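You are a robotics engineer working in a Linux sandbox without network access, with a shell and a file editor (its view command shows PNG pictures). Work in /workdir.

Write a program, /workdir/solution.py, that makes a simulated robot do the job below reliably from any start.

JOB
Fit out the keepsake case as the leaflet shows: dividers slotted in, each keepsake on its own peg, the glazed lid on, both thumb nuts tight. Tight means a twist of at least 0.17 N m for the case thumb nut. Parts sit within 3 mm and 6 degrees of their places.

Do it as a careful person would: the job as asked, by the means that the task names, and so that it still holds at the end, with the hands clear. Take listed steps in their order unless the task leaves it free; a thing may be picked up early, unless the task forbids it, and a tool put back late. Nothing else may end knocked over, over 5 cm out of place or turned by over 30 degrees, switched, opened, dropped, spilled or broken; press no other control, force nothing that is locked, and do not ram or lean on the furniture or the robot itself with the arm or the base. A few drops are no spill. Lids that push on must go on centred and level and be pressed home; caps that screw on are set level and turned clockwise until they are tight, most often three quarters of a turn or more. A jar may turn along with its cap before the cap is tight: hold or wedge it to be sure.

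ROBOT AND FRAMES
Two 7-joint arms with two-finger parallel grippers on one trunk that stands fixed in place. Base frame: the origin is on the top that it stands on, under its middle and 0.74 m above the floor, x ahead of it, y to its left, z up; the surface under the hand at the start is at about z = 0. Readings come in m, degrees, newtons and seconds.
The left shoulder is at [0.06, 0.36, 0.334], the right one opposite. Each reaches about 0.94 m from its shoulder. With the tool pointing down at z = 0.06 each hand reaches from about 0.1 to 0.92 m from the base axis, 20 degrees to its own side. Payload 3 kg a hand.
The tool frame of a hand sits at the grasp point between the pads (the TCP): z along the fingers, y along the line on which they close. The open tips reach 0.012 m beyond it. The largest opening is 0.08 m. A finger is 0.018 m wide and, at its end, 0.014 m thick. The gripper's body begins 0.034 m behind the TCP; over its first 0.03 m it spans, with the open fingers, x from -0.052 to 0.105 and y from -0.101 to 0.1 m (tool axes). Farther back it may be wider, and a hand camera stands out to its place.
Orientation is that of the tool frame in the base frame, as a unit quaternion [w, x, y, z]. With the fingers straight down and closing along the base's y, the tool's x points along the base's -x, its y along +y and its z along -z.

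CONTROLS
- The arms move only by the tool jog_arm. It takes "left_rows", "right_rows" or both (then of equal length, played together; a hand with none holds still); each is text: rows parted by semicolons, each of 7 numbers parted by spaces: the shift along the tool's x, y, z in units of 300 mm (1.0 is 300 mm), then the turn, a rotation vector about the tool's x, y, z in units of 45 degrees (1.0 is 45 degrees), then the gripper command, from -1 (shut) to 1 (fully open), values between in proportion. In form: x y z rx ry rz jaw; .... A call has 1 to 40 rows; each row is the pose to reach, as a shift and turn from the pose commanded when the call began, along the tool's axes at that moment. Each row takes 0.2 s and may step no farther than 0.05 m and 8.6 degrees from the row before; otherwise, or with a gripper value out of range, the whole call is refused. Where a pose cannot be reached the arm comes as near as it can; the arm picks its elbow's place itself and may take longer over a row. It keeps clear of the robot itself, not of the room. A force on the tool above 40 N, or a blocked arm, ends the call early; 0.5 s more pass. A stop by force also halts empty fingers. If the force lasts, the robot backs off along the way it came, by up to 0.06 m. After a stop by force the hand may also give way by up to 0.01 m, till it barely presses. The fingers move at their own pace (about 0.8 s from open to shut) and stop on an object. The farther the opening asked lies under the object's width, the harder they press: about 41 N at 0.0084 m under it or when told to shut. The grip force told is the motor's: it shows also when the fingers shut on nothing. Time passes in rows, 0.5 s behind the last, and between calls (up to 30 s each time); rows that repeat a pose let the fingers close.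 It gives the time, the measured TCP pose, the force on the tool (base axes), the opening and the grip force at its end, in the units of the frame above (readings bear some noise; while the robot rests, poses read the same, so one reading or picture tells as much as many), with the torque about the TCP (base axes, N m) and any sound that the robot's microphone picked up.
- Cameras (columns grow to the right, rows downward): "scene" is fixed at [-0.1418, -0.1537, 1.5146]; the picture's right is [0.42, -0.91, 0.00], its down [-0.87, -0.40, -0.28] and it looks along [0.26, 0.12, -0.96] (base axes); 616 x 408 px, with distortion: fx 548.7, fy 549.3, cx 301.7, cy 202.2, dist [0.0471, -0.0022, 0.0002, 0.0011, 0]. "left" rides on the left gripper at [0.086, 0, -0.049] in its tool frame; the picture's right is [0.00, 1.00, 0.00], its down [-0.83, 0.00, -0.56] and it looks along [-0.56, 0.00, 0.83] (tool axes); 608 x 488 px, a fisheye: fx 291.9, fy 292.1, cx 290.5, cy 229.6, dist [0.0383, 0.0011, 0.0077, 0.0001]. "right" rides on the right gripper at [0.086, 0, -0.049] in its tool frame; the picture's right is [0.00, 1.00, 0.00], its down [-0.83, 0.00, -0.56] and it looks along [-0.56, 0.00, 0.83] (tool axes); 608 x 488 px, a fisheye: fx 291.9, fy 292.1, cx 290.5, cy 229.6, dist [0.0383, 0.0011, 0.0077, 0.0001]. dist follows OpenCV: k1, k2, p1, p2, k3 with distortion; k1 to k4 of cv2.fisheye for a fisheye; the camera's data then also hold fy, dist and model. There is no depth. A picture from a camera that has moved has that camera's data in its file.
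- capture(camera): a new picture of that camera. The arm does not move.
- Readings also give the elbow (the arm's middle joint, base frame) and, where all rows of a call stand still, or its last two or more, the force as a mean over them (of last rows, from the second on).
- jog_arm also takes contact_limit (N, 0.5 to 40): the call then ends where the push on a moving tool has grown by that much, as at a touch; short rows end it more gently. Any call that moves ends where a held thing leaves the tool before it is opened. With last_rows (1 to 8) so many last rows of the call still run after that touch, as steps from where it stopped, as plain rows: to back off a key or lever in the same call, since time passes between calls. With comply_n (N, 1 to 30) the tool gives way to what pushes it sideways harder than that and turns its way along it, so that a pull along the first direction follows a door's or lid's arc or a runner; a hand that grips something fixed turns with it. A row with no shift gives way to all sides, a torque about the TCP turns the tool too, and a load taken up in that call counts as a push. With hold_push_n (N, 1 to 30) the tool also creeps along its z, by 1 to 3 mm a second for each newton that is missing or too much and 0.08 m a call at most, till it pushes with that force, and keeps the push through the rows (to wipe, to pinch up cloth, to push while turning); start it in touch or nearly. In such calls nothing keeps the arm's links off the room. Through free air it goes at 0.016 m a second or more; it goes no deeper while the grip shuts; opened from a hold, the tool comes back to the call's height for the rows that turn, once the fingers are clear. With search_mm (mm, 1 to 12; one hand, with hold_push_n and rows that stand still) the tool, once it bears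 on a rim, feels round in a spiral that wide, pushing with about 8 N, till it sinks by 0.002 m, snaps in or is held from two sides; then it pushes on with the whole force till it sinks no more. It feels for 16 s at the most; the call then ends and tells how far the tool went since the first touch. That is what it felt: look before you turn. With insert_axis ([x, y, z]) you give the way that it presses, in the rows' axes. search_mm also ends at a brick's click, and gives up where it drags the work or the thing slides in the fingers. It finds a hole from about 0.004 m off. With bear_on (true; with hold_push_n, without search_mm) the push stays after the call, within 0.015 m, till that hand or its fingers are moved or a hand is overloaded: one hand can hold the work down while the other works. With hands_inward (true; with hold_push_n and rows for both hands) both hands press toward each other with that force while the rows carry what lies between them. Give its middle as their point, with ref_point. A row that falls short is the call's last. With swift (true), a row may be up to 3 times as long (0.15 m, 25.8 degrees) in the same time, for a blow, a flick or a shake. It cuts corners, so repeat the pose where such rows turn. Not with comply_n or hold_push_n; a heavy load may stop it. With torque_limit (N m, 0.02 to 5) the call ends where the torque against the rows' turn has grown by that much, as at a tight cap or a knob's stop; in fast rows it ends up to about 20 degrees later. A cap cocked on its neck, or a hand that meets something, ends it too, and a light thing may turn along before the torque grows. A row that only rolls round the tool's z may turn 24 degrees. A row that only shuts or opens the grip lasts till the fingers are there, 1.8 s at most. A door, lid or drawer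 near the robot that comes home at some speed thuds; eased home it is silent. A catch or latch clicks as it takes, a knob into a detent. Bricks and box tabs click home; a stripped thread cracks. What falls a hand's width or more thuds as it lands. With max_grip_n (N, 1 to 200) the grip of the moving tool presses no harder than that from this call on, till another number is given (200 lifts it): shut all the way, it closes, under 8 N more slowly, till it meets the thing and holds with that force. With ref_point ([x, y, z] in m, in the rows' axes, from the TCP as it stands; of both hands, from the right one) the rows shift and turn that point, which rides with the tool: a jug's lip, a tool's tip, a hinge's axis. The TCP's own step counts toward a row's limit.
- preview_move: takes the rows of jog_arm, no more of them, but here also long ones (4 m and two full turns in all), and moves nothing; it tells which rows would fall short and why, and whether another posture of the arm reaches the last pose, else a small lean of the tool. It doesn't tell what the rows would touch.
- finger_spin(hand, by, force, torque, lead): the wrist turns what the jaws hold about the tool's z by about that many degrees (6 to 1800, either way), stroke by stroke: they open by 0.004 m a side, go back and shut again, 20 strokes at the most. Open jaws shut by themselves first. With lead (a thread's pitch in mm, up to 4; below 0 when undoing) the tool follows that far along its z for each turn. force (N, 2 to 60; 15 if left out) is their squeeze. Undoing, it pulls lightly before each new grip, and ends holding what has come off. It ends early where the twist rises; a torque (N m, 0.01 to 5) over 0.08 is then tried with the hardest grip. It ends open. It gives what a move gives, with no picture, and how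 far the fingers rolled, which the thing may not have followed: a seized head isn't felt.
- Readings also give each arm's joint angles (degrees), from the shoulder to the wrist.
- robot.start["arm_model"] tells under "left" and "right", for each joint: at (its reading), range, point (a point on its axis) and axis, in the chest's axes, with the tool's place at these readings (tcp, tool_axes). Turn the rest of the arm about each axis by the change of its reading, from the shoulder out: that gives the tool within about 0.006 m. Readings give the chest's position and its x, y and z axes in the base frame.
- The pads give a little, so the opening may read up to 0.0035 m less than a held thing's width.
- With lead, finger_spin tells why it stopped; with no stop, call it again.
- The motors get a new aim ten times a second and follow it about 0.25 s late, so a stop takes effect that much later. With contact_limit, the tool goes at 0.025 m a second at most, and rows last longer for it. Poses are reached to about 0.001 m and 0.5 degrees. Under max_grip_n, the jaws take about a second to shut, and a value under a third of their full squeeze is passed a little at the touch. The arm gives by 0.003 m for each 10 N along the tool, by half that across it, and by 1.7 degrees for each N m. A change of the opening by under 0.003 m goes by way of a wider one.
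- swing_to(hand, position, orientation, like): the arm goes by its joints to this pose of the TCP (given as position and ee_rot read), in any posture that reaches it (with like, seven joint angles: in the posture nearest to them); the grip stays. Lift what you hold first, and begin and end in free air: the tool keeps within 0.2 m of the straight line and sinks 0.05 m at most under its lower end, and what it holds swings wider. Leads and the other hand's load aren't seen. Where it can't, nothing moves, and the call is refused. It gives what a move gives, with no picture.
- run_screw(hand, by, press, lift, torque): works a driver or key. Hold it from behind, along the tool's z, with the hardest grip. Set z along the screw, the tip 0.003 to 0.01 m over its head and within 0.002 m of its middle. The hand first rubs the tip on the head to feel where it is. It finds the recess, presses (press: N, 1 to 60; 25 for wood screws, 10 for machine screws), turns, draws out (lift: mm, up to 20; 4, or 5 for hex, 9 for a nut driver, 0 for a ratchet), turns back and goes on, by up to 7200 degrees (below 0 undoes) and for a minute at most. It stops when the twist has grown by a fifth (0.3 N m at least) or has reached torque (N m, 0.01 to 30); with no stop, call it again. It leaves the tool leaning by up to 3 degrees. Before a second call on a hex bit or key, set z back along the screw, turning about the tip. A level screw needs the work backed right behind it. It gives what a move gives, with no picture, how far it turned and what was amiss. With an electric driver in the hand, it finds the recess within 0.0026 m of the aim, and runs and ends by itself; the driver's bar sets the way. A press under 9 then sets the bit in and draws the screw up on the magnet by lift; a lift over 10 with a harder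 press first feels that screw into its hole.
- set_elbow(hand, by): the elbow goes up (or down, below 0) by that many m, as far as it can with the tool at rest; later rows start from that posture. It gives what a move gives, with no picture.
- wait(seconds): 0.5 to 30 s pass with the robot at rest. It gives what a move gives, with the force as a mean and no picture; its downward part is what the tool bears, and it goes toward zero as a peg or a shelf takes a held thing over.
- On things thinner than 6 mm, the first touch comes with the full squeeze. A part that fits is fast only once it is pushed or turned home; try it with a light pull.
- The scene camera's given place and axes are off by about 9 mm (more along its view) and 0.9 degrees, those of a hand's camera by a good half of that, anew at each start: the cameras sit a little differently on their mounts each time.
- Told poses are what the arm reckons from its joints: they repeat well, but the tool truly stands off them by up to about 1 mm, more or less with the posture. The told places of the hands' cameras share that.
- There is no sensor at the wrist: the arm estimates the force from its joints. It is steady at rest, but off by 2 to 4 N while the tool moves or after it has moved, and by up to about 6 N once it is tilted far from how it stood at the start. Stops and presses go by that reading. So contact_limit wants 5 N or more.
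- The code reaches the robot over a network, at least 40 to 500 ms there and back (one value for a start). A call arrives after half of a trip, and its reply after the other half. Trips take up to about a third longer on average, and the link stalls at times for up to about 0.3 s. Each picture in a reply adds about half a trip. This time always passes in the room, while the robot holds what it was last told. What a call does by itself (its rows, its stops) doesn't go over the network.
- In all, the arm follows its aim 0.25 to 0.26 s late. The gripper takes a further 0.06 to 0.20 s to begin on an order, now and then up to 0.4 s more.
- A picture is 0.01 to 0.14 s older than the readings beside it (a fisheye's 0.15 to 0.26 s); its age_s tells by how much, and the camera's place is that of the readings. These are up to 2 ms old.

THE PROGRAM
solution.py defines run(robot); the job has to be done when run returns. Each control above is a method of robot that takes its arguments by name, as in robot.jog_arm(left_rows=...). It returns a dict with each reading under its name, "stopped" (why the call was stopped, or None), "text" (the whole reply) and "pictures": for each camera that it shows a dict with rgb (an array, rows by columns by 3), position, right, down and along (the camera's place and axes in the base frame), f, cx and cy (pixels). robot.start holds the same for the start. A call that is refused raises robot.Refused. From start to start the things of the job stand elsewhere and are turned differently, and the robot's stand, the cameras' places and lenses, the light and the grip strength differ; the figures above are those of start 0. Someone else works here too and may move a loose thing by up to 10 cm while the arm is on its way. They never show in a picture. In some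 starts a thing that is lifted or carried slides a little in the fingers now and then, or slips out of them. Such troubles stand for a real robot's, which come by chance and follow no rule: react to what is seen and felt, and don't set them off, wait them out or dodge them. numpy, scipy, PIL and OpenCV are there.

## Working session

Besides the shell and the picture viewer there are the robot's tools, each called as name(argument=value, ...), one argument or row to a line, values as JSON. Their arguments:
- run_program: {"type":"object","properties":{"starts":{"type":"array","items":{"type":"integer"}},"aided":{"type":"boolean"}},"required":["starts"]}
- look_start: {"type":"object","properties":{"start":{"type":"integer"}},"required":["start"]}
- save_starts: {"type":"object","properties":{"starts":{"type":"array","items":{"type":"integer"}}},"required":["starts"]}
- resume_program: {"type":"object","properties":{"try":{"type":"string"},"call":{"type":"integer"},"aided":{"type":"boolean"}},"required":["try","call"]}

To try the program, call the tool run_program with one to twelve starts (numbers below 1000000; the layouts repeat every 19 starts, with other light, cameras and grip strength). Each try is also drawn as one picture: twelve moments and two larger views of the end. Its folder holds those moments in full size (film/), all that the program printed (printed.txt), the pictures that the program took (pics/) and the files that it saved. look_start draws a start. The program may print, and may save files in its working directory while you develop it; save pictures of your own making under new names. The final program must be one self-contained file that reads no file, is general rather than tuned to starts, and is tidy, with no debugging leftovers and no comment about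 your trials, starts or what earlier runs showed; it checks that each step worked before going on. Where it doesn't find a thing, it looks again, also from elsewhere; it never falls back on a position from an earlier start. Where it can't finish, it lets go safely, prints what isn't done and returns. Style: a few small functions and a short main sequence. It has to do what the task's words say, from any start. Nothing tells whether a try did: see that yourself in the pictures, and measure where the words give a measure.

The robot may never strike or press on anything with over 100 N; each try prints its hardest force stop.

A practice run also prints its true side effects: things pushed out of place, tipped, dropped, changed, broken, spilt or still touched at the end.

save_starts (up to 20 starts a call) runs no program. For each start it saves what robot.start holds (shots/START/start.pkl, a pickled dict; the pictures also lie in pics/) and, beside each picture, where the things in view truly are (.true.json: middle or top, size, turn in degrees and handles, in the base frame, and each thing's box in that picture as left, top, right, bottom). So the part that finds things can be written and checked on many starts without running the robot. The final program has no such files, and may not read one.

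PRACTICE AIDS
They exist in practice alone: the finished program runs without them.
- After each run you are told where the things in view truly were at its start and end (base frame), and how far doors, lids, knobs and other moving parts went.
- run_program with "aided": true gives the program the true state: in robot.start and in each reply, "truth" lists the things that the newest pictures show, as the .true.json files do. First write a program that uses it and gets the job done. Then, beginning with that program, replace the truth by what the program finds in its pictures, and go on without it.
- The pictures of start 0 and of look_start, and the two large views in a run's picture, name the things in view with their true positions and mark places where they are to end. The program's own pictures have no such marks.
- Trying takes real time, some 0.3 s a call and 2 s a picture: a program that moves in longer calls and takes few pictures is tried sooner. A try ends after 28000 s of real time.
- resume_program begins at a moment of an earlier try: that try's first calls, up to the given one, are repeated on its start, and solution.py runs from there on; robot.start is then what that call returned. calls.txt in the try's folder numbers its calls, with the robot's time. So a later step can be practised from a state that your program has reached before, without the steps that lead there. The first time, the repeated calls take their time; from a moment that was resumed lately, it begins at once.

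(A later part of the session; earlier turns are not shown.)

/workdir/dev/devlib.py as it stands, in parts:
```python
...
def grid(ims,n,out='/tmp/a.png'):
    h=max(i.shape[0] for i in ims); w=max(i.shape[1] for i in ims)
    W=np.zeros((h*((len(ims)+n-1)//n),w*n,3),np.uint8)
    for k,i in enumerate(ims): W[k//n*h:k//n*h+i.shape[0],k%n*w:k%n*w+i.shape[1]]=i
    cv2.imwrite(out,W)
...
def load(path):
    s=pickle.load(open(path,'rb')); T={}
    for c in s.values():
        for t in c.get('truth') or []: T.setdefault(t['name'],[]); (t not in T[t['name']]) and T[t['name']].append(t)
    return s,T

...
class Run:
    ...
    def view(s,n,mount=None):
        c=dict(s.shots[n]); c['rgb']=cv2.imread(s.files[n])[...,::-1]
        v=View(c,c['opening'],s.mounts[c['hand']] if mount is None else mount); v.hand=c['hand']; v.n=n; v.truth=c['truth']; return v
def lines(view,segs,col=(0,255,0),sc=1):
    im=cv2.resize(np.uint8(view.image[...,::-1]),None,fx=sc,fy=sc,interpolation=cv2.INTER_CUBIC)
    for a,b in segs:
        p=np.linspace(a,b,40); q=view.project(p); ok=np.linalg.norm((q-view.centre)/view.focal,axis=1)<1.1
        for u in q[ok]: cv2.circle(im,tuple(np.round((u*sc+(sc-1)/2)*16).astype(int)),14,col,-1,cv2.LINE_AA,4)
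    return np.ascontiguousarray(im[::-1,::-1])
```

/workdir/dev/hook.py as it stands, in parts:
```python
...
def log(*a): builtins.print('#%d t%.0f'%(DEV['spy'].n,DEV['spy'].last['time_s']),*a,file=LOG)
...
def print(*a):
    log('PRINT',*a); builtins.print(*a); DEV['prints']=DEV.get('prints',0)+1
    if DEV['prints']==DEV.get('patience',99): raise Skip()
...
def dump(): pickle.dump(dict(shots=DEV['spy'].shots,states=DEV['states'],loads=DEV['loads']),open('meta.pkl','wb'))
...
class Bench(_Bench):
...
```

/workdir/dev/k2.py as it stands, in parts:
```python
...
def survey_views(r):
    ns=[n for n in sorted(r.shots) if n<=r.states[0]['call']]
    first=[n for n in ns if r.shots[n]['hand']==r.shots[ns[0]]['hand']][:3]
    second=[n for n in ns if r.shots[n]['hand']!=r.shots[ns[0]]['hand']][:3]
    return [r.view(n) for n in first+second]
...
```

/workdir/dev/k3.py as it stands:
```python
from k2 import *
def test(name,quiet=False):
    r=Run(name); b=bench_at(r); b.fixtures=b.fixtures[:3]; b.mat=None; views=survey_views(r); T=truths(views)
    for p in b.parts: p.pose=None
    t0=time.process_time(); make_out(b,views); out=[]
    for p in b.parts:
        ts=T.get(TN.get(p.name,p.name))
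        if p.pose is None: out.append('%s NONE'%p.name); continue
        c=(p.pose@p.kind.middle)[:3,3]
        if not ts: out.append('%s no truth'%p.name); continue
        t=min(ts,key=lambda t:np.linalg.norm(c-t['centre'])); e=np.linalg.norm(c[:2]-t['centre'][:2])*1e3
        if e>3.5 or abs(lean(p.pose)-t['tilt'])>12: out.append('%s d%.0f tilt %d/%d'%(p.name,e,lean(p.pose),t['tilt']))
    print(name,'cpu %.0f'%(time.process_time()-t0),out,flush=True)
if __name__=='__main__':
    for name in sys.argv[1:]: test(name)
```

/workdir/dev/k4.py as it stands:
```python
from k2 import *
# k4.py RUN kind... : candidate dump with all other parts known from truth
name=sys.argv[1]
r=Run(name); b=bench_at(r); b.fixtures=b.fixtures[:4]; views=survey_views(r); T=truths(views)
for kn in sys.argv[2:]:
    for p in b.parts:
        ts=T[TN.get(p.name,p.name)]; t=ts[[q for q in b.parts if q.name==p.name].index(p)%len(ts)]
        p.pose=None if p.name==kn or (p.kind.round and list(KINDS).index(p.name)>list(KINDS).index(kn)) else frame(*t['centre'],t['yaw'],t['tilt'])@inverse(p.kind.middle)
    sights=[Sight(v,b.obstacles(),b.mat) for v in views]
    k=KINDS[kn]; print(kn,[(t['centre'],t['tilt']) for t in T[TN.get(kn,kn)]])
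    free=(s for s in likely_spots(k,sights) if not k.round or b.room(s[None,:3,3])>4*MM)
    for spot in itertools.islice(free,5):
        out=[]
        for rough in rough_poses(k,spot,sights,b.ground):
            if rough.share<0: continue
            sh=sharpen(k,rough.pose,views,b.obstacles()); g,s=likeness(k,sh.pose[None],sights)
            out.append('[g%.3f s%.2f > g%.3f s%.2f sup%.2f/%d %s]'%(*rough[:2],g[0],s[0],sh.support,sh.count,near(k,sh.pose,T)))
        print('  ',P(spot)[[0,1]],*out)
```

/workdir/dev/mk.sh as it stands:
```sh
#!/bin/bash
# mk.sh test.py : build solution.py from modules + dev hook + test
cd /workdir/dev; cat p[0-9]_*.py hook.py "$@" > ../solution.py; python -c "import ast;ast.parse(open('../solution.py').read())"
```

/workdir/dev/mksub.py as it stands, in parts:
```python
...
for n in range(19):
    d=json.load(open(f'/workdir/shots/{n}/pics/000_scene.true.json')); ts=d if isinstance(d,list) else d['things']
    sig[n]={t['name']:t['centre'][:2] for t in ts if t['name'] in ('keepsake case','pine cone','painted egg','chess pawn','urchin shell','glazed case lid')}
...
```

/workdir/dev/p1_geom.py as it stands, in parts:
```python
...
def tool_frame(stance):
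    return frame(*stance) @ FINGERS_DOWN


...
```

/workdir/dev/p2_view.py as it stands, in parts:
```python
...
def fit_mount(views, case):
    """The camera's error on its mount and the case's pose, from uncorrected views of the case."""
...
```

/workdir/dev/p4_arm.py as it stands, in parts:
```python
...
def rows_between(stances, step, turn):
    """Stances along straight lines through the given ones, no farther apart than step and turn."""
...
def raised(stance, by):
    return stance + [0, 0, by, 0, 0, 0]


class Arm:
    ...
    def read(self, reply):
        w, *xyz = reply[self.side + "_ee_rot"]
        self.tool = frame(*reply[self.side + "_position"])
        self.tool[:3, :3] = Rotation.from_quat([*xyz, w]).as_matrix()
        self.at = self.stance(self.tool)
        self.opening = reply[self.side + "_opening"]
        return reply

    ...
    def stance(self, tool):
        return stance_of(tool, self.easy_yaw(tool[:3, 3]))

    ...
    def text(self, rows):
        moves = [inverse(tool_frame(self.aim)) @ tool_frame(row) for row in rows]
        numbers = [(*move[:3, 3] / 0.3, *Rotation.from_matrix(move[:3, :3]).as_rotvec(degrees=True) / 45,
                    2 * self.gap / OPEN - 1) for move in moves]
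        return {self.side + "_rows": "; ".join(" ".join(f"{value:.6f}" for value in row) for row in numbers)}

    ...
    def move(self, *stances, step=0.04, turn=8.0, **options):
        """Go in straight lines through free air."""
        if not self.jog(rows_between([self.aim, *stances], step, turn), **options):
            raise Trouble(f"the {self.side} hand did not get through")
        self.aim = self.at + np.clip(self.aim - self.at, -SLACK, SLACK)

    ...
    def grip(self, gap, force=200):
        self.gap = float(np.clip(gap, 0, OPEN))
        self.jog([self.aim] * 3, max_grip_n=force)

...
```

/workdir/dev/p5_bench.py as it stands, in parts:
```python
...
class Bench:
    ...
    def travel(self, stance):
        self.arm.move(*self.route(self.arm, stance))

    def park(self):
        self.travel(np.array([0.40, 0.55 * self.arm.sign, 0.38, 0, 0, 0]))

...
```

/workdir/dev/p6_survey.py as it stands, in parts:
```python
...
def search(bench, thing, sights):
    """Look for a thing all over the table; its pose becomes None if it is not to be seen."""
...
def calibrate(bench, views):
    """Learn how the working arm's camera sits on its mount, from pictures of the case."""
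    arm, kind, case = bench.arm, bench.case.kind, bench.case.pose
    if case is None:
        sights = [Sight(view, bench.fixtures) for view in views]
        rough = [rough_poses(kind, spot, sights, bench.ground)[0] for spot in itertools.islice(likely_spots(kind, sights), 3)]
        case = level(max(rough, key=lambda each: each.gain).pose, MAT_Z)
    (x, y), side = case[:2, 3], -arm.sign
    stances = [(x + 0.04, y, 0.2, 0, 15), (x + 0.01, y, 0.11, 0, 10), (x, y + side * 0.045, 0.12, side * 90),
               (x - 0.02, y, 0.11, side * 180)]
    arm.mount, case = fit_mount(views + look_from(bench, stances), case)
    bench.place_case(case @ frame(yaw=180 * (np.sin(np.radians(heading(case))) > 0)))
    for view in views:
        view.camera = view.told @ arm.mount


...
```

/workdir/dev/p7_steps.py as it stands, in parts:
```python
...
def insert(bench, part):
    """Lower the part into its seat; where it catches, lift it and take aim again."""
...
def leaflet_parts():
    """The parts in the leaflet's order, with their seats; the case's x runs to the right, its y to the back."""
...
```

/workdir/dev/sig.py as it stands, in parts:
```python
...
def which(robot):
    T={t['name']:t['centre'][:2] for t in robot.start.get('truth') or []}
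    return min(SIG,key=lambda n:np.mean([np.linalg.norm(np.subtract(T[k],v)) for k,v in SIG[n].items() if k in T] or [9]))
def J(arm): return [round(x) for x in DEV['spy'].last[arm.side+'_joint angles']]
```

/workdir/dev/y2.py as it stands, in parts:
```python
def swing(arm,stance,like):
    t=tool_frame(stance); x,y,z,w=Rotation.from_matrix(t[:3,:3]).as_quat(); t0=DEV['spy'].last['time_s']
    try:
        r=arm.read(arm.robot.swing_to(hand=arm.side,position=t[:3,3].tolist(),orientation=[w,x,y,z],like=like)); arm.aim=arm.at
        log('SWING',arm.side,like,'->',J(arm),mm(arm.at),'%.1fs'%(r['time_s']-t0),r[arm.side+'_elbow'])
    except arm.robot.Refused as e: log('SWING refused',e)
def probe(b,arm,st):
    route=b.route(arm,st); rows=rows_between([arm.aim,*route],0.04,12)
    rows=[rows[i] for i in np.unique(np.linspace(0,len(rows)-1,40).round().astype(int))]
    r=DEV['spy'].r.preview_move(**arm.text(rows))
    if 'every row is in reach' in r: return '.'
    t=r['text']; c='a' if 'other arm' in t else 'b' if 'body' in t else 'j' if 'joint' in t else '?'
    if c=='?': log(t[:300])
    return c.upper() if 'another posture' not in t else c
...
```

```bash
cd /workdir/runs; grep -h ' preview ' 022_*/log.txt | cut -d' ' -f4- | awk 'NR%14==0' | cut -c1-170; grep -h 'fall short' */calls.txt */printed.txt 2>/dev/null | awk 'NR%5==0' | head -8 | cut -c1-420; tail -3 023_start1/calls.txt | cut -c1-200; ls -la --time-style=full-iso 023_start*/log.txt
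```

```text
right hand would fall short: row 16 (row 16: the arm would meet the other arm; short by 0.002 m and 185.0 degrees; another posture of the arm reaches the last p
left hand would fall short: row 19, 20, 21, 22 (row 19: the arm would meet the robot's body; short by 0.0 m and 68.0 degrees; another posture of the arm reaches
right hand would fall short: row 18, 19, 20, 21 (row 18: joint 2, 7 at its end (1 is at the shoulder); short by 0.001 m and 42.0 degrees; another posture of the
right hand would fall short: row 17, 18, 19, 20 (row 17: joint 3, 7 at its end (1 is at the shoulder); short by 0.001 m and 118.0 degrees; another posture of th
right hand would fall short: row 7, 8, 9, 10, 11 (row 7: the arm would meet the other arm; short by 0.022 m and 1.0 degrees; no clear posture reaches the last p
right hand would fall short: row 9, 10 (row 9: the arm would meet the robot's body; short by 0.003 m and 0.0 degrees; no clear posture reaches the last pose fro
right hand would fall short: row 7, 8, 9, 10 (row 7: the arm would meet the other arm; short by 0.023 m and 3.0 degrees; no clear posture reaches the last pose 
right hand would fall short: row 4, 5, 6, 7, 8, 9 (row 4: the arm would meet the other arm; short by 0.003 m and 4.0 degrees; no clear posture reaches the last 
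right hand would fall short: row 4, 5, 6, 7, 8 (row 4: the arm would meet the other arm; short by 0.005 m and 7.0 degrees; no clear posture reaches the last pos
left hand would fall short: row 16 (row 16: the arm would meet the other arm; short by 0.001 m and 94.0 degrees; another posture of the arm reaches the last pos
right hand would fall short: row 6, 7, 8, 9, 10, 11, 12, 13, 14, 15, 16 (row 6: the arm would meet the robot's body; short by 0.001 m and 6.0 degrees; another p
right hand would fall short: row 18, 19, 20, 21, 22, 23, 24 (row 18: the arm would meet the robot's body; short by 0.0 m and 87.0 degrees; another posture of th
right hand would fall short: row 16, 17, 18 (row 16: the arm would meet the other arm; short by 0.002 m and 149.0 degrees; another posture of the arm reaches th
right hand would fall short: row 1, 2, 3, 4, 5, 6, 7, 8, 9, 10, 11, 12, 13, 14 (row 1: the arm would meet the other arm; short by 0.02 m and 2.0 degrees; anothe
   #64 preview right hand would fall short: row 9, 10, 11, 12, 13, 14, 15, 16, 17, 18, 19 (row 9: the arm would meet the other arm; short by 0.033 m and 0.0 degrees; no clear posture reaches the last pose from here; it does with the tool turned by [4.0, -15.0, 0.0] degrees about the base axes)
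   #69 preview right hand would fall short: row 9, 10, 11, 12, 13, 14, 15, 16, 17, 18, 19 (row 9: the arm would meet the other arm; short by 0.033 m and 7.0 degrees; another posture of the arm reaches the last pose)
270 120.2 s jog_arm
271 125.3 s jog_arm
272 128.2 s swing_to
-rw-r--r-- 1 agent agent 2698 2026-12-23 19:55:07.634599581 +0000 023_start0/log.txt
-rw-r--r-- 1 agent agent 2047 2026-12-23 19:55:17.782599126 +0000 023_start1/log.txt
-rw-r--r-- 1 agent agent 2669 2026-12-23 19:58:35.414590250 +0000 023_start4/log.txt
-rw-r--r-- 1 agent agent 2078 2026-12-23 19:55:47.414597795 +0000 023_start6/log.txt
-rw-r--r-- 1 agent agent 2249 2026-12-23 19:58:02.798863598 +0000 023_start7/log.txt
```

```bash
cd /workdir/dev; export OMP_NUM_THREADS=1; cat > /tmp/v.py <<'E'
import sys; sys.path.insert(0,'/workdir/dev')
from k2 import *
r=Run('022_start25'); views=survey_views(r)
ims=[]
for v in (views[2],views[5]):
    im=lines(v,[([.06+a*np.cos(t),.36+a*np.sin(t),0],[.06+a*np.cos(t+.2),.36+a*np.sin(t+.2),0]) for a in (.1,.15) for t in np.arange(0,6.3,.2)]+[([-.02+a*np.cos(t),a*np.sin(t),0],[-.02+a*np.cos(t+.2),a*np.sin(t+.2),0]) for a in (.05,.1) for t in np.arange(0,6.3,.2)],sc=2)
    ims.append(im[400:,:900])
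grid(ims,2)
E
python /tmp/v.py
```

```text
(no output)
```

View /tmp/a.png

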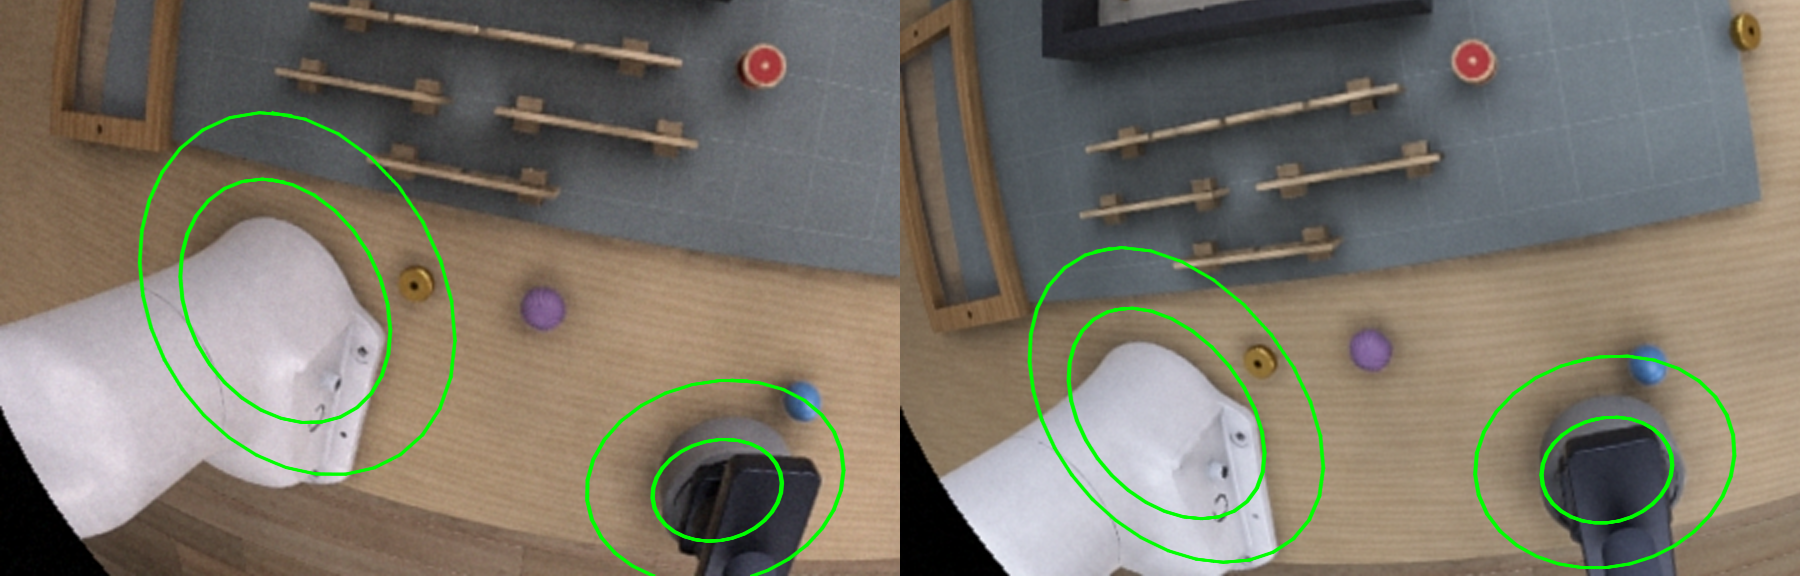

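```bash
cd /workdir/dev
cat > y3.py <<'E'
import re
exec(open('/workdir/dev/y2.py').read().split('def probe')[0])
def stop(b,arm,centre,az,pitch,z=.012,off=0,far=.21,roll=0):
    d=np.array([np.cos(np.radians(az)),np.sin(np.radians(az)),0]); rs=np.arange(far,.03,-.006)[:26]
    yaw=az+off+(180 if pitch<=0 else 0)
    sts=[arm.stance(tool_frame([*(np.r_[centre,z]+r*d),yaw,pitch,roll])) for r in rs]
    route=b.route(arm,sts[0]); rows=rows_between([arm.aim,*route],0.04,12)
    rows=[rows[i] for i in np.unique(np.linspace(0,len(rows)-1,14).round().astype(int))]; n=len(rows)
    r=DEV['spy'].r.preview_move(**arm.text(rows+sts))
    if 'every row is in reach' in r: return 'free'
    t=r['text']; c='a' if 'other arm' in t else 'b' if 'body' in t else 'j'+re.search(r'joint ([\d, ]+)',t).group(1).replace(' ','') if 'joint' in t else '?'
    m=re.search(r'\(row (\d+):.*?short by ([\d.]+) m',t); k=int(m.group(1))-1-n
    return '%s%s'%('route' if k<0 else '%d'%(1e3*(rs[k]+float(m.group(2)))),c)
def main(robot):
    n=which(robot); b=Bench(robot,leaflet_parts())
    for b.arm in b.arms:
        b.arm.move(raised(b.arm.aim,max(0,0.37-b.arm.aim[2]))); b.park()
    arm,other=b.arms[::-1] if n!=4 else b.arms; b.arm=arm; s=other.sign
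    swing(other,np.array([.476,.60*s,.38,0,0,0]),[60,-10,-90,125,0,60,-30])
    b.travel(np.array([.36,.02*s if n!=4 else .2,.3,90*s,0,0])); arm.grip(.035); log('neutral',J(arm))
    L=b.arms[0].shoulder
    if n==0:
        for az in (-20,-45,-68,-82):
            log('base',az,*['%d:%s'%(p,stop(b,arm,L,az,p)) for p in (0,-15,-25,-32,-40,-60)])
        for z in (.03,.06,.1): log('z',z,*['%d:%s'%(p,stop(b,arm,L,-68,p,z)) for p in (0,-32)])
    if n==1:
        for az in (0,38):
            log('mast',az,*['%d:%s'%(p,stop(b,arm,np.array([-.02,0]),az,p,.025,far=.19)) for p in (0,-15,-25,-35,-60)])
        log('mast -40',*['%d:%s'%(p,stop(b,arm,np.array([-.02,0]),-40,p,.025,far=.19)) for p in (0,-25,25,45)])
        for g in (0,.08):
            arm.grip(g); log('gap',g,*['%d:%s'%(p,stop(b,arm,L,-68,p)) for p in (-32,-60)])
        arm.grip(.035)
        log('off',*['%d:%s'%(o,stop(b,arm,L,-68,-32,off=o)) for o in (-30,-15,15,30)])
        log('roll',*['%d:%s'%(o,stop(b,arm,L,-68,0,off=o,roll=r)) for o,r in ((90,25),(90,-25),(-90,25),(-90,-25))])
    if n==4:
        for az in (-20,-68):
            log('own',az,*['%d:%s'%(p,stop(b,arm,L,az,p,far=.24 if abs(p)<50 else .2)) for p in (-25,-32,-40,35,45,52,60)])
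        for az in (0,38):
            log('mast',az,*['%d:%s'%(p,stop(b,arm,np.array([-.02,0]),az,p,.025,far=.19)) for p in (0,-15,-25,-35,25,45,55)])
E
./mk.sh sig.py y3.py
```

```text
(no output)
```

run_program(
  starts=[0,1,4],
  aided=true,
)

```text
start 0: the program ran to its end; ended at 21 s after 37 calls; force stops 0; side effects: none; picture: runs/024_start0/film.png
truly, at the start (base frame, m): keepsake case middle [0.407, 0.115, 0.046], turned -90.0 degrees; long divider middle [0.289, 0.115, 0.022], turned -90.0 degrees; short divider middle [0.242, 0.195, 0.022], turned -90.0 degrees; short divider middle [0.242, 0.035, 0.022], turned -90.0 degrees; short divider middle [0.197, 0.115, 0.022], turned -90.0 degrees; urchin shell middle [0.271, -0.251, 0.011], turned 7.0 degrees; pine cone middle [0.385, -0.061, 0.028], turned -73.0 degrees; thread reel middle [0.131, 0.072, 0.016], turned 82.0 degrees; table bell middle [0.297, -0.053, 0.027], turned -177.0 degrees; bottle cork middle [0.472, -0.221, 0.027], turned -78.0 degrees; chess pawn middle [0.402, -0.107, 0.028], turned -66.0 degrees; toy lighthouse middle [0.176, -0.193, 0.028], turned -145.0 degrees; painted egg middle [0.115, -0.097, 0.017], turned 172.0 degrees; glazed case lid middle [0.368, 0.452, 0.017], turned -50.0 degrees; case thumb nut middle [0.453, -0.095, 0.014], turned 23.0 degrees; case thumb nut middle [0.4, -0.189, 0.014], turned -60.0 degrees
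truly, at the end (base frame, m): keepsake case middle [0.407, 0.115, 0.046], turned -90.0 degrees; long divider middle [0.289, 0.115, 0.022], turned -90.0 degrees; short divider middle [0.242, 0.195, 0.022], turned -90.0 degrees; short divider middle [0.242, 0.035, 0.022], turned -90.0 degrees; short divider middle [0.197, 0.115, 0.022], turned -90.0 degrees; urchin shell middle [0.271, -0.251, 0.011], turned 7.0 degrees; pine cone middle [0.385, -0.061, 0.028], turned -73.0 degrees; thread reel middle [0.131, 0.072, 0.016], turned 82.0 degrees; table bell middle [0.297, -0.053, 0.027], turned -177.0 degrees; bottle cork middle [0.472, -0.221, 0.027], turned -78.0 degrees; chess pawn middle [0.402, -0.107, 0.028], turned -66.0 degrees; toy lighthouse middle [0.176, -0.193, 0.028], turned -145.0 degrees; painted egg middle [0.115, -0.097, 0.017], turned 172.0 degrees; glazed case lid middle [0.368, 0.452, 0.017], turned -50.0 degrees; case thumb nut middle [0.453, -0.095, 0.014], turned 23.0 degrees; case thumb nut middle [0.4, -0.189, 0.014], turned -60.0 degrees

start 1: the program ran to its end; ended at 29 s after 36 calls; force stops 0; side effects: none; picture: runs/024_start1/film.png
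truly, at the start (base frame, m): keepsake case middle [0.407, 0.215, 0.046], turned -90.0 degrees; long divider middle [0.289, 0.215, 0.022], turned -90.0 degrees; short divider middle [0.242, 0.295, 0.022], turned -90.0 degrees; short divider middle [0.242, 0.135, 0.022], turned -90.0 degrees; short divider middle [0.197, 0.215, 0.022], turned -90.0 degrees; urchin shell middle [0.177, 0.061, 0.02], turned -147.0 degrees; pine cone middle [0.256, -0.163, 0.011], turned -4.0 degrees; thread reel middle [0.336, -0.019, 0.025], turned -112.0 degrees; table bell middle [0.601, -0.055, 0.018], turned 38.0 degrees; bottle cork middle [0.394, -0.127, 0.027], turned -153.0 degrees; chess pawn middle [0.058, 0.069, 0.019], turned 176.0 degrees; toy lighthouse middle [0.462, -0.033, 0.028], turned 38.0 degrees; painted egg middle [0.503, -0.128, 0.026], turned 119.0 degrees; glazed case lid middle [0.347, 0.475, 0.017], turned 0.0 degrees; case thumb nut middle [0.383, -0.037, 0.014], turned 80.0 degrees; case thumb nut middle [0.252, -0.08, 0.014], turned -105.0 degrees
truly, at the end (base frame, m): keepsake case middle [0.407, 0.215, 0.046], turned -90.0 degrees; long divider middle [0.289, 0.215, 0.022], turned -90.0 degrees; short divider middle [0.242, 0.295, 0.022], turned -90.0 degrees; short divider middle [0.242, 0.135, 0.022], turned -90.0 degrees; short divider middle [0.197, 0.215, 0.022], turned -90.0 degrees; urchin shell middle [0.177, 0.061, 0.02], turned -147.0 degrees; pine cone middle [0.256, -0.163, 0.011], turned -4.0 degrees; thread reel middle [0.336, -0.019, 0.025], turned -112.0 degrees; table bell middle [0.601, -0.055, 0.018], turned 38.0 degrees; bottle cork middle [0.394, -0.127, 0.027], turned -153.0 degrees; chess pawn middle [0.058, 0.069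, 0.019], turned 176.0 degrees; toy lighthouse middle [0.462, -0.033, 0.028], turned 38.0 degrees; painted egg middle [0.503, -0.128, 0.026], turned 119.0 degrees; glazed case lid middle [0.347, 0.475, 0.017], turned 0.0 degrees; case thumb nut middle [0.383, -0.037, 0.014], turned 80.0 degrees; case thumb nut middle [0.252, -0.08, 0.014], turned -105.0 degrees

start 4: the program ran to its end; ended at 23 s after 35 calls; force stops 0; side effects: none; picture: runs/024_start4/film.png
truly, at the start (base frame, m): keepsake case middle [0.4, 0.118, 0.046], turned -90.0 degrees; long divider middle [0.282, 0.117, 0.022], turned -90.0 degrees; short divider middle [0.235, 0.197, 0.022], turned -90.0 degrees; short divider middle [0.236, 0.037, 0.022], turned -90.0 degrees; short divider middle [0.19, 0.117, 0.022], turned -90.0 degrees; urchin shell middle [0.288, -0.12, 0.02], turned -24.0 degrees; pine cone middle [0.226, -0.246, 0.019], turned 101.0 degrees; thread reel middle [0.609, -0.151, 0.016], turned -86.0 degrees; table bell middle [0.267, -0.19, 0.027], turned -67.0 degrees; bottle cork middle [0.497, -0.197, 0.027], turned 5.0 degrees; chess pawn middle [0.126, -0.012, 0.01], turned 109.0 degrees; toy lighthouse middle [0.29, -0.268, 0.011], turned 178.0 degrees; painted egg middle [0.378, -0.262, 0.017], turned -126.0 degrees; glazed case lid middle [0.288, 0.401, 0.017], turned -167.0 degrees; case thumb nut middle [0.089, 0.159, 0.005], turned -177.0 degrees; case thumb nut middle [0.091, -0.114, 0.005], turned 21.0 degrees
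truly, at the end (base frame, m): keepsake case middle [0.4, 0.118, 0.046], turned -90.0 degrees; long divider middle [0.282, 0.117, 0.022], turned -90.0 degrees; short divider middle [0.235, 0.197, 0.022], turned -90.0 degrees; short divider middle [0.236, 0.037, 0.022], turned -90.0 degrees; short divider middle [0.19, 0.117, 0.022], turned -90.0 degrees; urchin shell middle [0.288, -0.12, 0.02], turned -24.0 degrees; pine cone middle [0.226, -0.246, 0.019], turned 101.0 degrees; thread reel middle [0.609, -0.151, 0.016], turned -86.0 degrees; table bell middle [0.267, -0.19, 0.027], turned -67.0 degrees; bottle cork middle [0.497, -0.197, 0.027], turned 5.0 degrees; chess pawn middle [0.126, -0.012, 0.01], turned 109.0 degrees; toy lighthouse middle [0.29, -0.268, 0.011], turned 178.0 degrees; painted egg middle [0.378, -0.262, 0.017], turned -126.0 degrees; glazed case lid middle [0.288, 0.401, 0.017], turned -167.0 degrees; case thumb nut middle [0.089, 0.159, 0.005], turned -177.0 degrees; case thumb nut middle [0.091, -0.114, 0.005], turned 21.0 degrees
```

```bash
cd /workdir/runs; cut -d' ' -f3- 024_start*/log.txt | cut -c1-200
```

```text
SWING left [60, -10, -90, 125, 0, 60, -30] -> [37, -29, -58, 125, -25, 72, -10] [476.1, 599.4, 380.3, 0.0, -0.2, 0.0] 2.8s [0.011, 0.484, 0.632]
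neutral [30, -9, 21, 133, 4, 56, -41]
base -20 0:155b -15:142b -25:132b -32:123b -40:114b -60:91b
base -45 0:156b -15:143b -25:132b -32:124b -40:115b -60:91b
base -68 0:156b -15:142b -25:132b -32:124b -40:115b -60:91b
base -82 0:155b -15:141b -25:131b -32:124b -40:114b -60:routeb
z 0.03 0:156b -32:124b
z 0.06 0:156b -32:124b
z 0.1 0:156b -32:117b
END cpu 1 rss 93 MB
SWING left [60, -10, -90, 125, 0, 60, -30] -> [37, -29, -58, 125, -25, 72, -10] [476.0, 599.7, 380.0, -0.2, -0.1, -0.2] 2.3s [0.012, 0.4849, 0.632]
neutral [36, -9, 16, 134, 3, 55, -40]
mast 0 0:105b -15:92b -25:81b -35:79b -60:83b
mast 38 0:100b -15:93b -25:82b -35:77b -60:82b
mast -40 0:routej4 -25:routej4 25:routej4 45:routej4
gap 0 -32:123b -60:90b
gap 0.08 -32:123b -60:90b
off -30:129b -15:126b 15:127b 30:129b
roll 90:routea 90:176b -90:177b -90:routea
END cpu 1 rss 93 MB
SWING right [60, -10, -90, 125, 0, 60, -30] -> [37, -28, -59, 125, -25, 72, -10] [476.1, -600.3, 379.8, -0.1, 0.0, 0.2] 2.5s [0.012, -0.4849, 0.6319]
neutral [34, -36, -6, 158, -4, 58, -58]
own -20 -25:163j4,7 -32:135j4,7 -40:114b 35:153b 45:136b 52:122b 60:108b
own -68 -25:163j4,7 -32:135j4,7 -40:114b 35:153b 45:136b 52:123b 60:108b
mast 0 0:104b -15:93b -25:80b -35:78b 25:102b 45:79b 55:80b
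mast 38 0:routej4 -15:routej4 -25:routej4 -35:routej4 25:routej4 45:routej4 55:79b
END cpu 1 rss 93 MB
```

```bash
cd /workdir/dev
cat k1.py; python - <<'E'
import json
d=json.load(open('/workdir/shots/15/pics/000_scene.true.json')); ts=d if isinstance(d,list) else d['things']
print([t for t in ts if t['name']=='pine cone'])
E
grep -h ' lower ' ../runs/022_*/log.txt | cut -d' ' -f4,5 | tr '\n' ' '; grep -h -A3 'finger_spin' ../runs/022_start24/log.txt | head -12 | cut -c1-400
```

```text
from g1 import *
def aims(name):
    r=Run(name); L=pickle.load(open(r.dir+'/meta.pkl','rb'))['loads']
    for n,kn,ih in L:
        if n not in r.shots: continue
        st=[i for i,s in enumerate(r.states) if s['call']<=n][-1]; b=bench_at(r,st); v=r.view(n)
        t=[t for t in v.truth if t['name']=='keepsake case']
        if t: yield r,b,v,kn,ih,t[0]
if __name__=='__main__':
  rows=[]
  for name in ['021_start%d'%i for i in (0,1,4,6,7)]+['022_start%d'%i for i in (18,20,23,24,25,26,27)]:
    for r,b,v,kn,ih,t in aims(name):
        hide=[(KINDS[kn].shape,v.tool@ih)]+[(e.shape,e.pose) for e in b.parts if e.seated and e.kind.round]
        g=frame(*t['centre'][:2],MAT_Z,heading(b.case.pose)); out=[]
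        for sh,tu in (((2.5,2.5,.7),(.15,.15,.7)),((2.5,2.5,.03),(.01,.01,.7)),((2.5,2.5,.03),(.15,.15,.7)),((2.5,2.5,3),(.5,.5,.7))):
            c=fit(b.outfit(),g,[v],sh,tu,(6,2,1),hide); e=(c.pose[:3,3]-g[:3,3])*1e3; out.append([*e,c.support])
        rows.append((name,v.hand,kn,np.array(out),v.tool))
  pickle.dump(rows,open('/tmp/k1.pkl','wb'))
  for role in ('divider','keepsake','lid','nut'):
    E=np.array([r[3] for r in rows if KINDS[r[2]].role==role]); T=[r[4] for r in rows if KINDS[r[2]].role==role]
    Et=np.array([np.c_[e[:,:3]@t[:3,:3]] for e,t in zip(E,T)])
    print(role,len(E),'rms xy',np.sqrt((E[:,:,:2]**2).mean((0,2))).round(2),'max',np.abs(E[:,:,:2]).max((0,2)).round(1),'z mean',E[:,:,2].mean(0).round(2),'tool-x mean',Et[:,:,0].mean(0).round(2),'sup',E[:,:,3].mean(0).round(2),E[:,:,3].min(0).round(2))
[{'name': 'pine cone', 'centre': [0.204, -0.317, 0.011], 'size': [0.026, 0.026, 0.037], 'yaw': -15.0, 'tilt': 103, 'foot_top_z': [-0.01, 0.033], 'box': [415, 215, 429, 227]}]
left 2.0 left 4.8 left 0.3 left -1.2 left 19.2 left 20.1 left 20.2 left 14.1 left -0.1 left 6.2 left -1.7 left 0.1 left 20.2 left 2.3 left 27.4 left 3.5 left 2.0 left -0.3 left 1.9 left -0.4 left 5.7 left 1.1 left 7.2 left -1.8 left -0.3 left -0.2 left -0.4 left 1.3 left -1.5 left -1.5 left -1.7 left -1.4 left -1.1 left -1.4 left 7.3 left 20.3 left 20.4 left 10.0 left -0.0 left 7.0 left 2.5 left 14.9 left 15.0 left 20.6 left 21.1 left 7.4 left 6.2 left 2.1 left 7.1 left 0.9 left 1.4 left 0.2 left -0.7 left -1.0 left 0.2 left 21.4 left 1.3 left 40.5 left 1.1 left -0.9 left 0.1 left 0.2 left -0.1 left 0.2 left 1.6 left -0.4 left -0.4 left 5.4 #149 t263 finger_spin  None ['fingers rolled: 360.0', 'strokes: 4']
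#153 t330 finger_spin  None ['fingers rolled: 1080.0', 'strokes: 7']
#157 t404 finger_spin STOP the twist at the wrist rose to the torque asked for ['fingers rolled: 860.0', 'strokes: 7', 'stopped: the twist at the wrist rose to the torque asked for']
#159 t405 tighten [{'name': 'case thumb nut', 'centre': [0.161, 0.095, 0.01], 'size': [0.025, 0.025, 0.01], 'yaw': -23.0, 'tilt': 23, 'foot_top_z': [-0.002, 0.021]}, {'name': 'case thumb nut', 'centre': [0.405, -0.019, 0.08], 'size': [0.025, 0.025, 0.01], 'yaw': -97.0, 'tilt': 0, 'foot_top_z': [0.075, 0.085]}] | 0.84/105 0.94/105 0.95/104
#165 t412 check_seat at [405.0, -18.0, 79.0] err [-0.0, 1.3, -1.0] tilt 0/0 fit [0.5, 0.6, 0.2, -0.0, -0.2, -0.1] | 0.78/81
#165 t412 PRINT The case is fitted out.
```

```bash
cd /workdir/dev; export OMP_NUM_THREADS=1 OPENBLAS_NUM_THREADS=1; cat >> devlib.py <<'E'
def recal(r):
    """mounts from all seven first views (old runs used four)"""
    f=r.dir+'/mounts.pkl'
    if not os.path.exists(f):
        ns=[n for n in sorted(r.shots) if n<=r.states[0]['call']]
        pickle.dump({h:fit_mount([r.view(n,np.eye(4)) for n in [n for n in ns if r.shots[n]['hand']==h][:7]],r.states[0]['case'])[0] for h in ('left','right')},open(f,'wb'))
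    r.mounts=pickle.load(open(f,'rb')); return r
E
sed -i 's/r=Run(name); L=/r=recal(Run(name)); L=/' k1.py; sed -i 's/r=Run(name); b=bench_at(r); b.fixtures/r=recal(Run(name)); b=bench_at(r); b.fixtures/' k3.py k4.py
sed -i 's/for sh,tu in (((2.5,2.5,.7).*/for sh,tu in (((2.5,2.5,.7),(.15,.15,.7)),((2.5,2.5,.03),(.01,.01,.7)),((2.5,2.5,.2),(.05,.05,.7)),((2.5,2.5,3),(.5,.5,.7))):/' k1.py; python k1.py
python - <<'E'
from devlib import *
import json
ims=[]
for n in range(19):
    d=json.load(open(f'/workdir/shots/{n}/pics/000_scene.true.json')); ts=d if isinstance(d,list) else d['things']
    for t in ts:
        if t['tilt']>45 and 'leaflet' not in t['name']:
            im=cv2.imread(f'/workdir/shots/{n}/pics/000_scene.png'); x,y=(t['box'][0]+t['box'][2])//2,(t['box'][1]+t['box'][3])//2
            M=cv2.getRotationMatrix2D((x,y),24.7,6); M[:,2]+=np.array([100-x,100-y])
            c=cv2.warpAffine(im,M,(200,200),flags=cv2.INTER_CUBIC); cv2.putText(c,'%d %s y%d t%d'%(n,t['name'].split()[-1][:5],t['yaw'],t['tilt']),(2,14),0,.5,(0,0,255),1); ims.append(c); print(n,t['name'],t['centre'],t['yaw'],t['tilt'])
grid(ims,5)
E
```

```text
divider 78 rms xy [0.53 0.56 0.51 0.56] max [1.5 1.5 1.4 1.5] z mean [0.05 0.   0.07 0.04] tool-x mean [-0.08 -0.21 -0.09 -0.09] sup [0.83 0.76 0.82 0.83] [0.66 0.41 0.66 0.64]
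keepsake 79 rms xy [0.7  0.66 0.67 0.71] max [1.8 2.  1.8 1.7] z mean [-0.22 -0.01 -0.09 -0.26] tool-x mean [-0.19 -0.13 -0.15 -0.2 ] sup [0.75 0.71 0.74 0.75] [0. 0. 0. 0.]
lid 12 rms xy [1.11 1.24 1.03 1.78] max [2.  2.4 2.3 3. ] z mean [1.19 0.   0.18 1.69] tool-x mean [ 1.07 -1.16 -0.81  1.99] sup [0.86 0.76 0.79 0.86] [0.81 0.58 0.65 0.83]
nut 2 rms xy [0.45 0.43 0.44 0.46] max [0.7 0.7 0.6 0.7] z mean [0.55 0.01 0.25 0.67] tool-x mean [ 0.12 -0.13  0.05  0.13] sup [0.9  0.87 0.89 0.9 ] [0.88 0.81 0.85 0.88]
1 pine cone [0.256, -0.163, 0.011] -4.0 103
2 chess pawn [0.439, -0.267, 0.01] 0.0 99
4 chess pawn [0.126, -0.012, 0.01] 109.0 99
4 toy lighthouse [0.29, -0.268, 0.011] 178.0 92
7 thread reel [0.127, -0.027, 0.013] -101.0 90
8 thread reel [0.272, -0.33, 0.013] 170.0 90
8 toy lighthouse [0.553, -0.254, 0.011] 87.0 92
9 bottle cork [0.148, -0.033, 0.013] -103.0 82
15 pine cone [0.204, -0.317, 0.011] -15.0 103
17 toy lighthouse [0.55, -0.088, 0.011] -86.0 92
```

View /tmp/a.png

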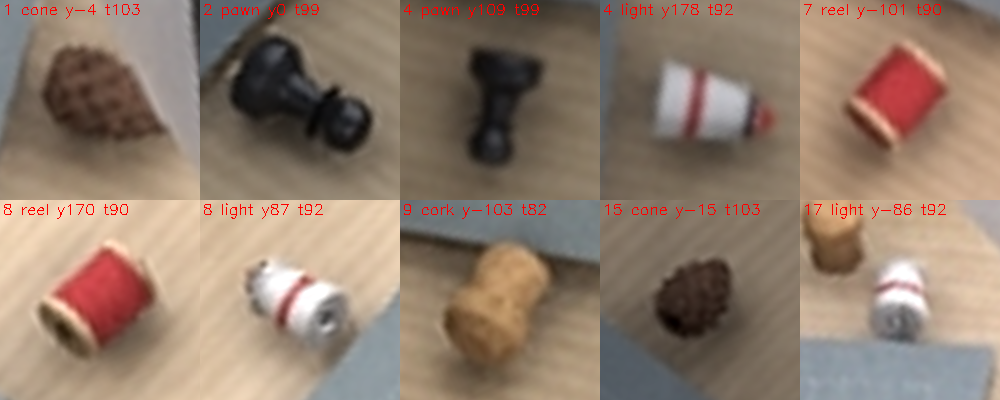

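```bash
cd /workdir/dev; python - <<'E'
from devlib import *
import json
ims=[]
for n in range(19):
    d=json.load(open(f'/workdir/shots/{n}/pics/000_scene.true.json')); ts=d if isinstance(d,list) else d['things']
    c=pickle.load(open(f'/workdir/shots/{n}/start.pkl','rb'))['pictures']['scene']
    for t in ts:
        if t['tilt']>45 and 'leaflet' not in t['name']:
            g=np.mgrid[100:-100:-1,100:-100:-1]*0.0005; p=np.dstack([g[0],g[1],0*g[0]])+t['centre']-c['position']
            R=np.c_[c['right'],c['down'],c['along']]; q=p@R; uv=q[...,:2]/q[...,2:]*c['f']; uv+=np.array([(t['box'][0]+t['box'][2])/2,(t['box'][1]+t['box'][3])/2])-uv[100,100]
            im=cv2.remap(c['rgb'][...,::-1],uv.astype(np.float32),None,cv2.INTER_CUBIC)
            cv2.putText(im,'%d %s y%d t%d'%(n,t['name'].split()[-1][:5],t['yaw'],t['tilt']),(2,14),0,.5,(0,0,255),1); ims.append(im)
grid(ims,5)
E
```

```text
(no output)
```

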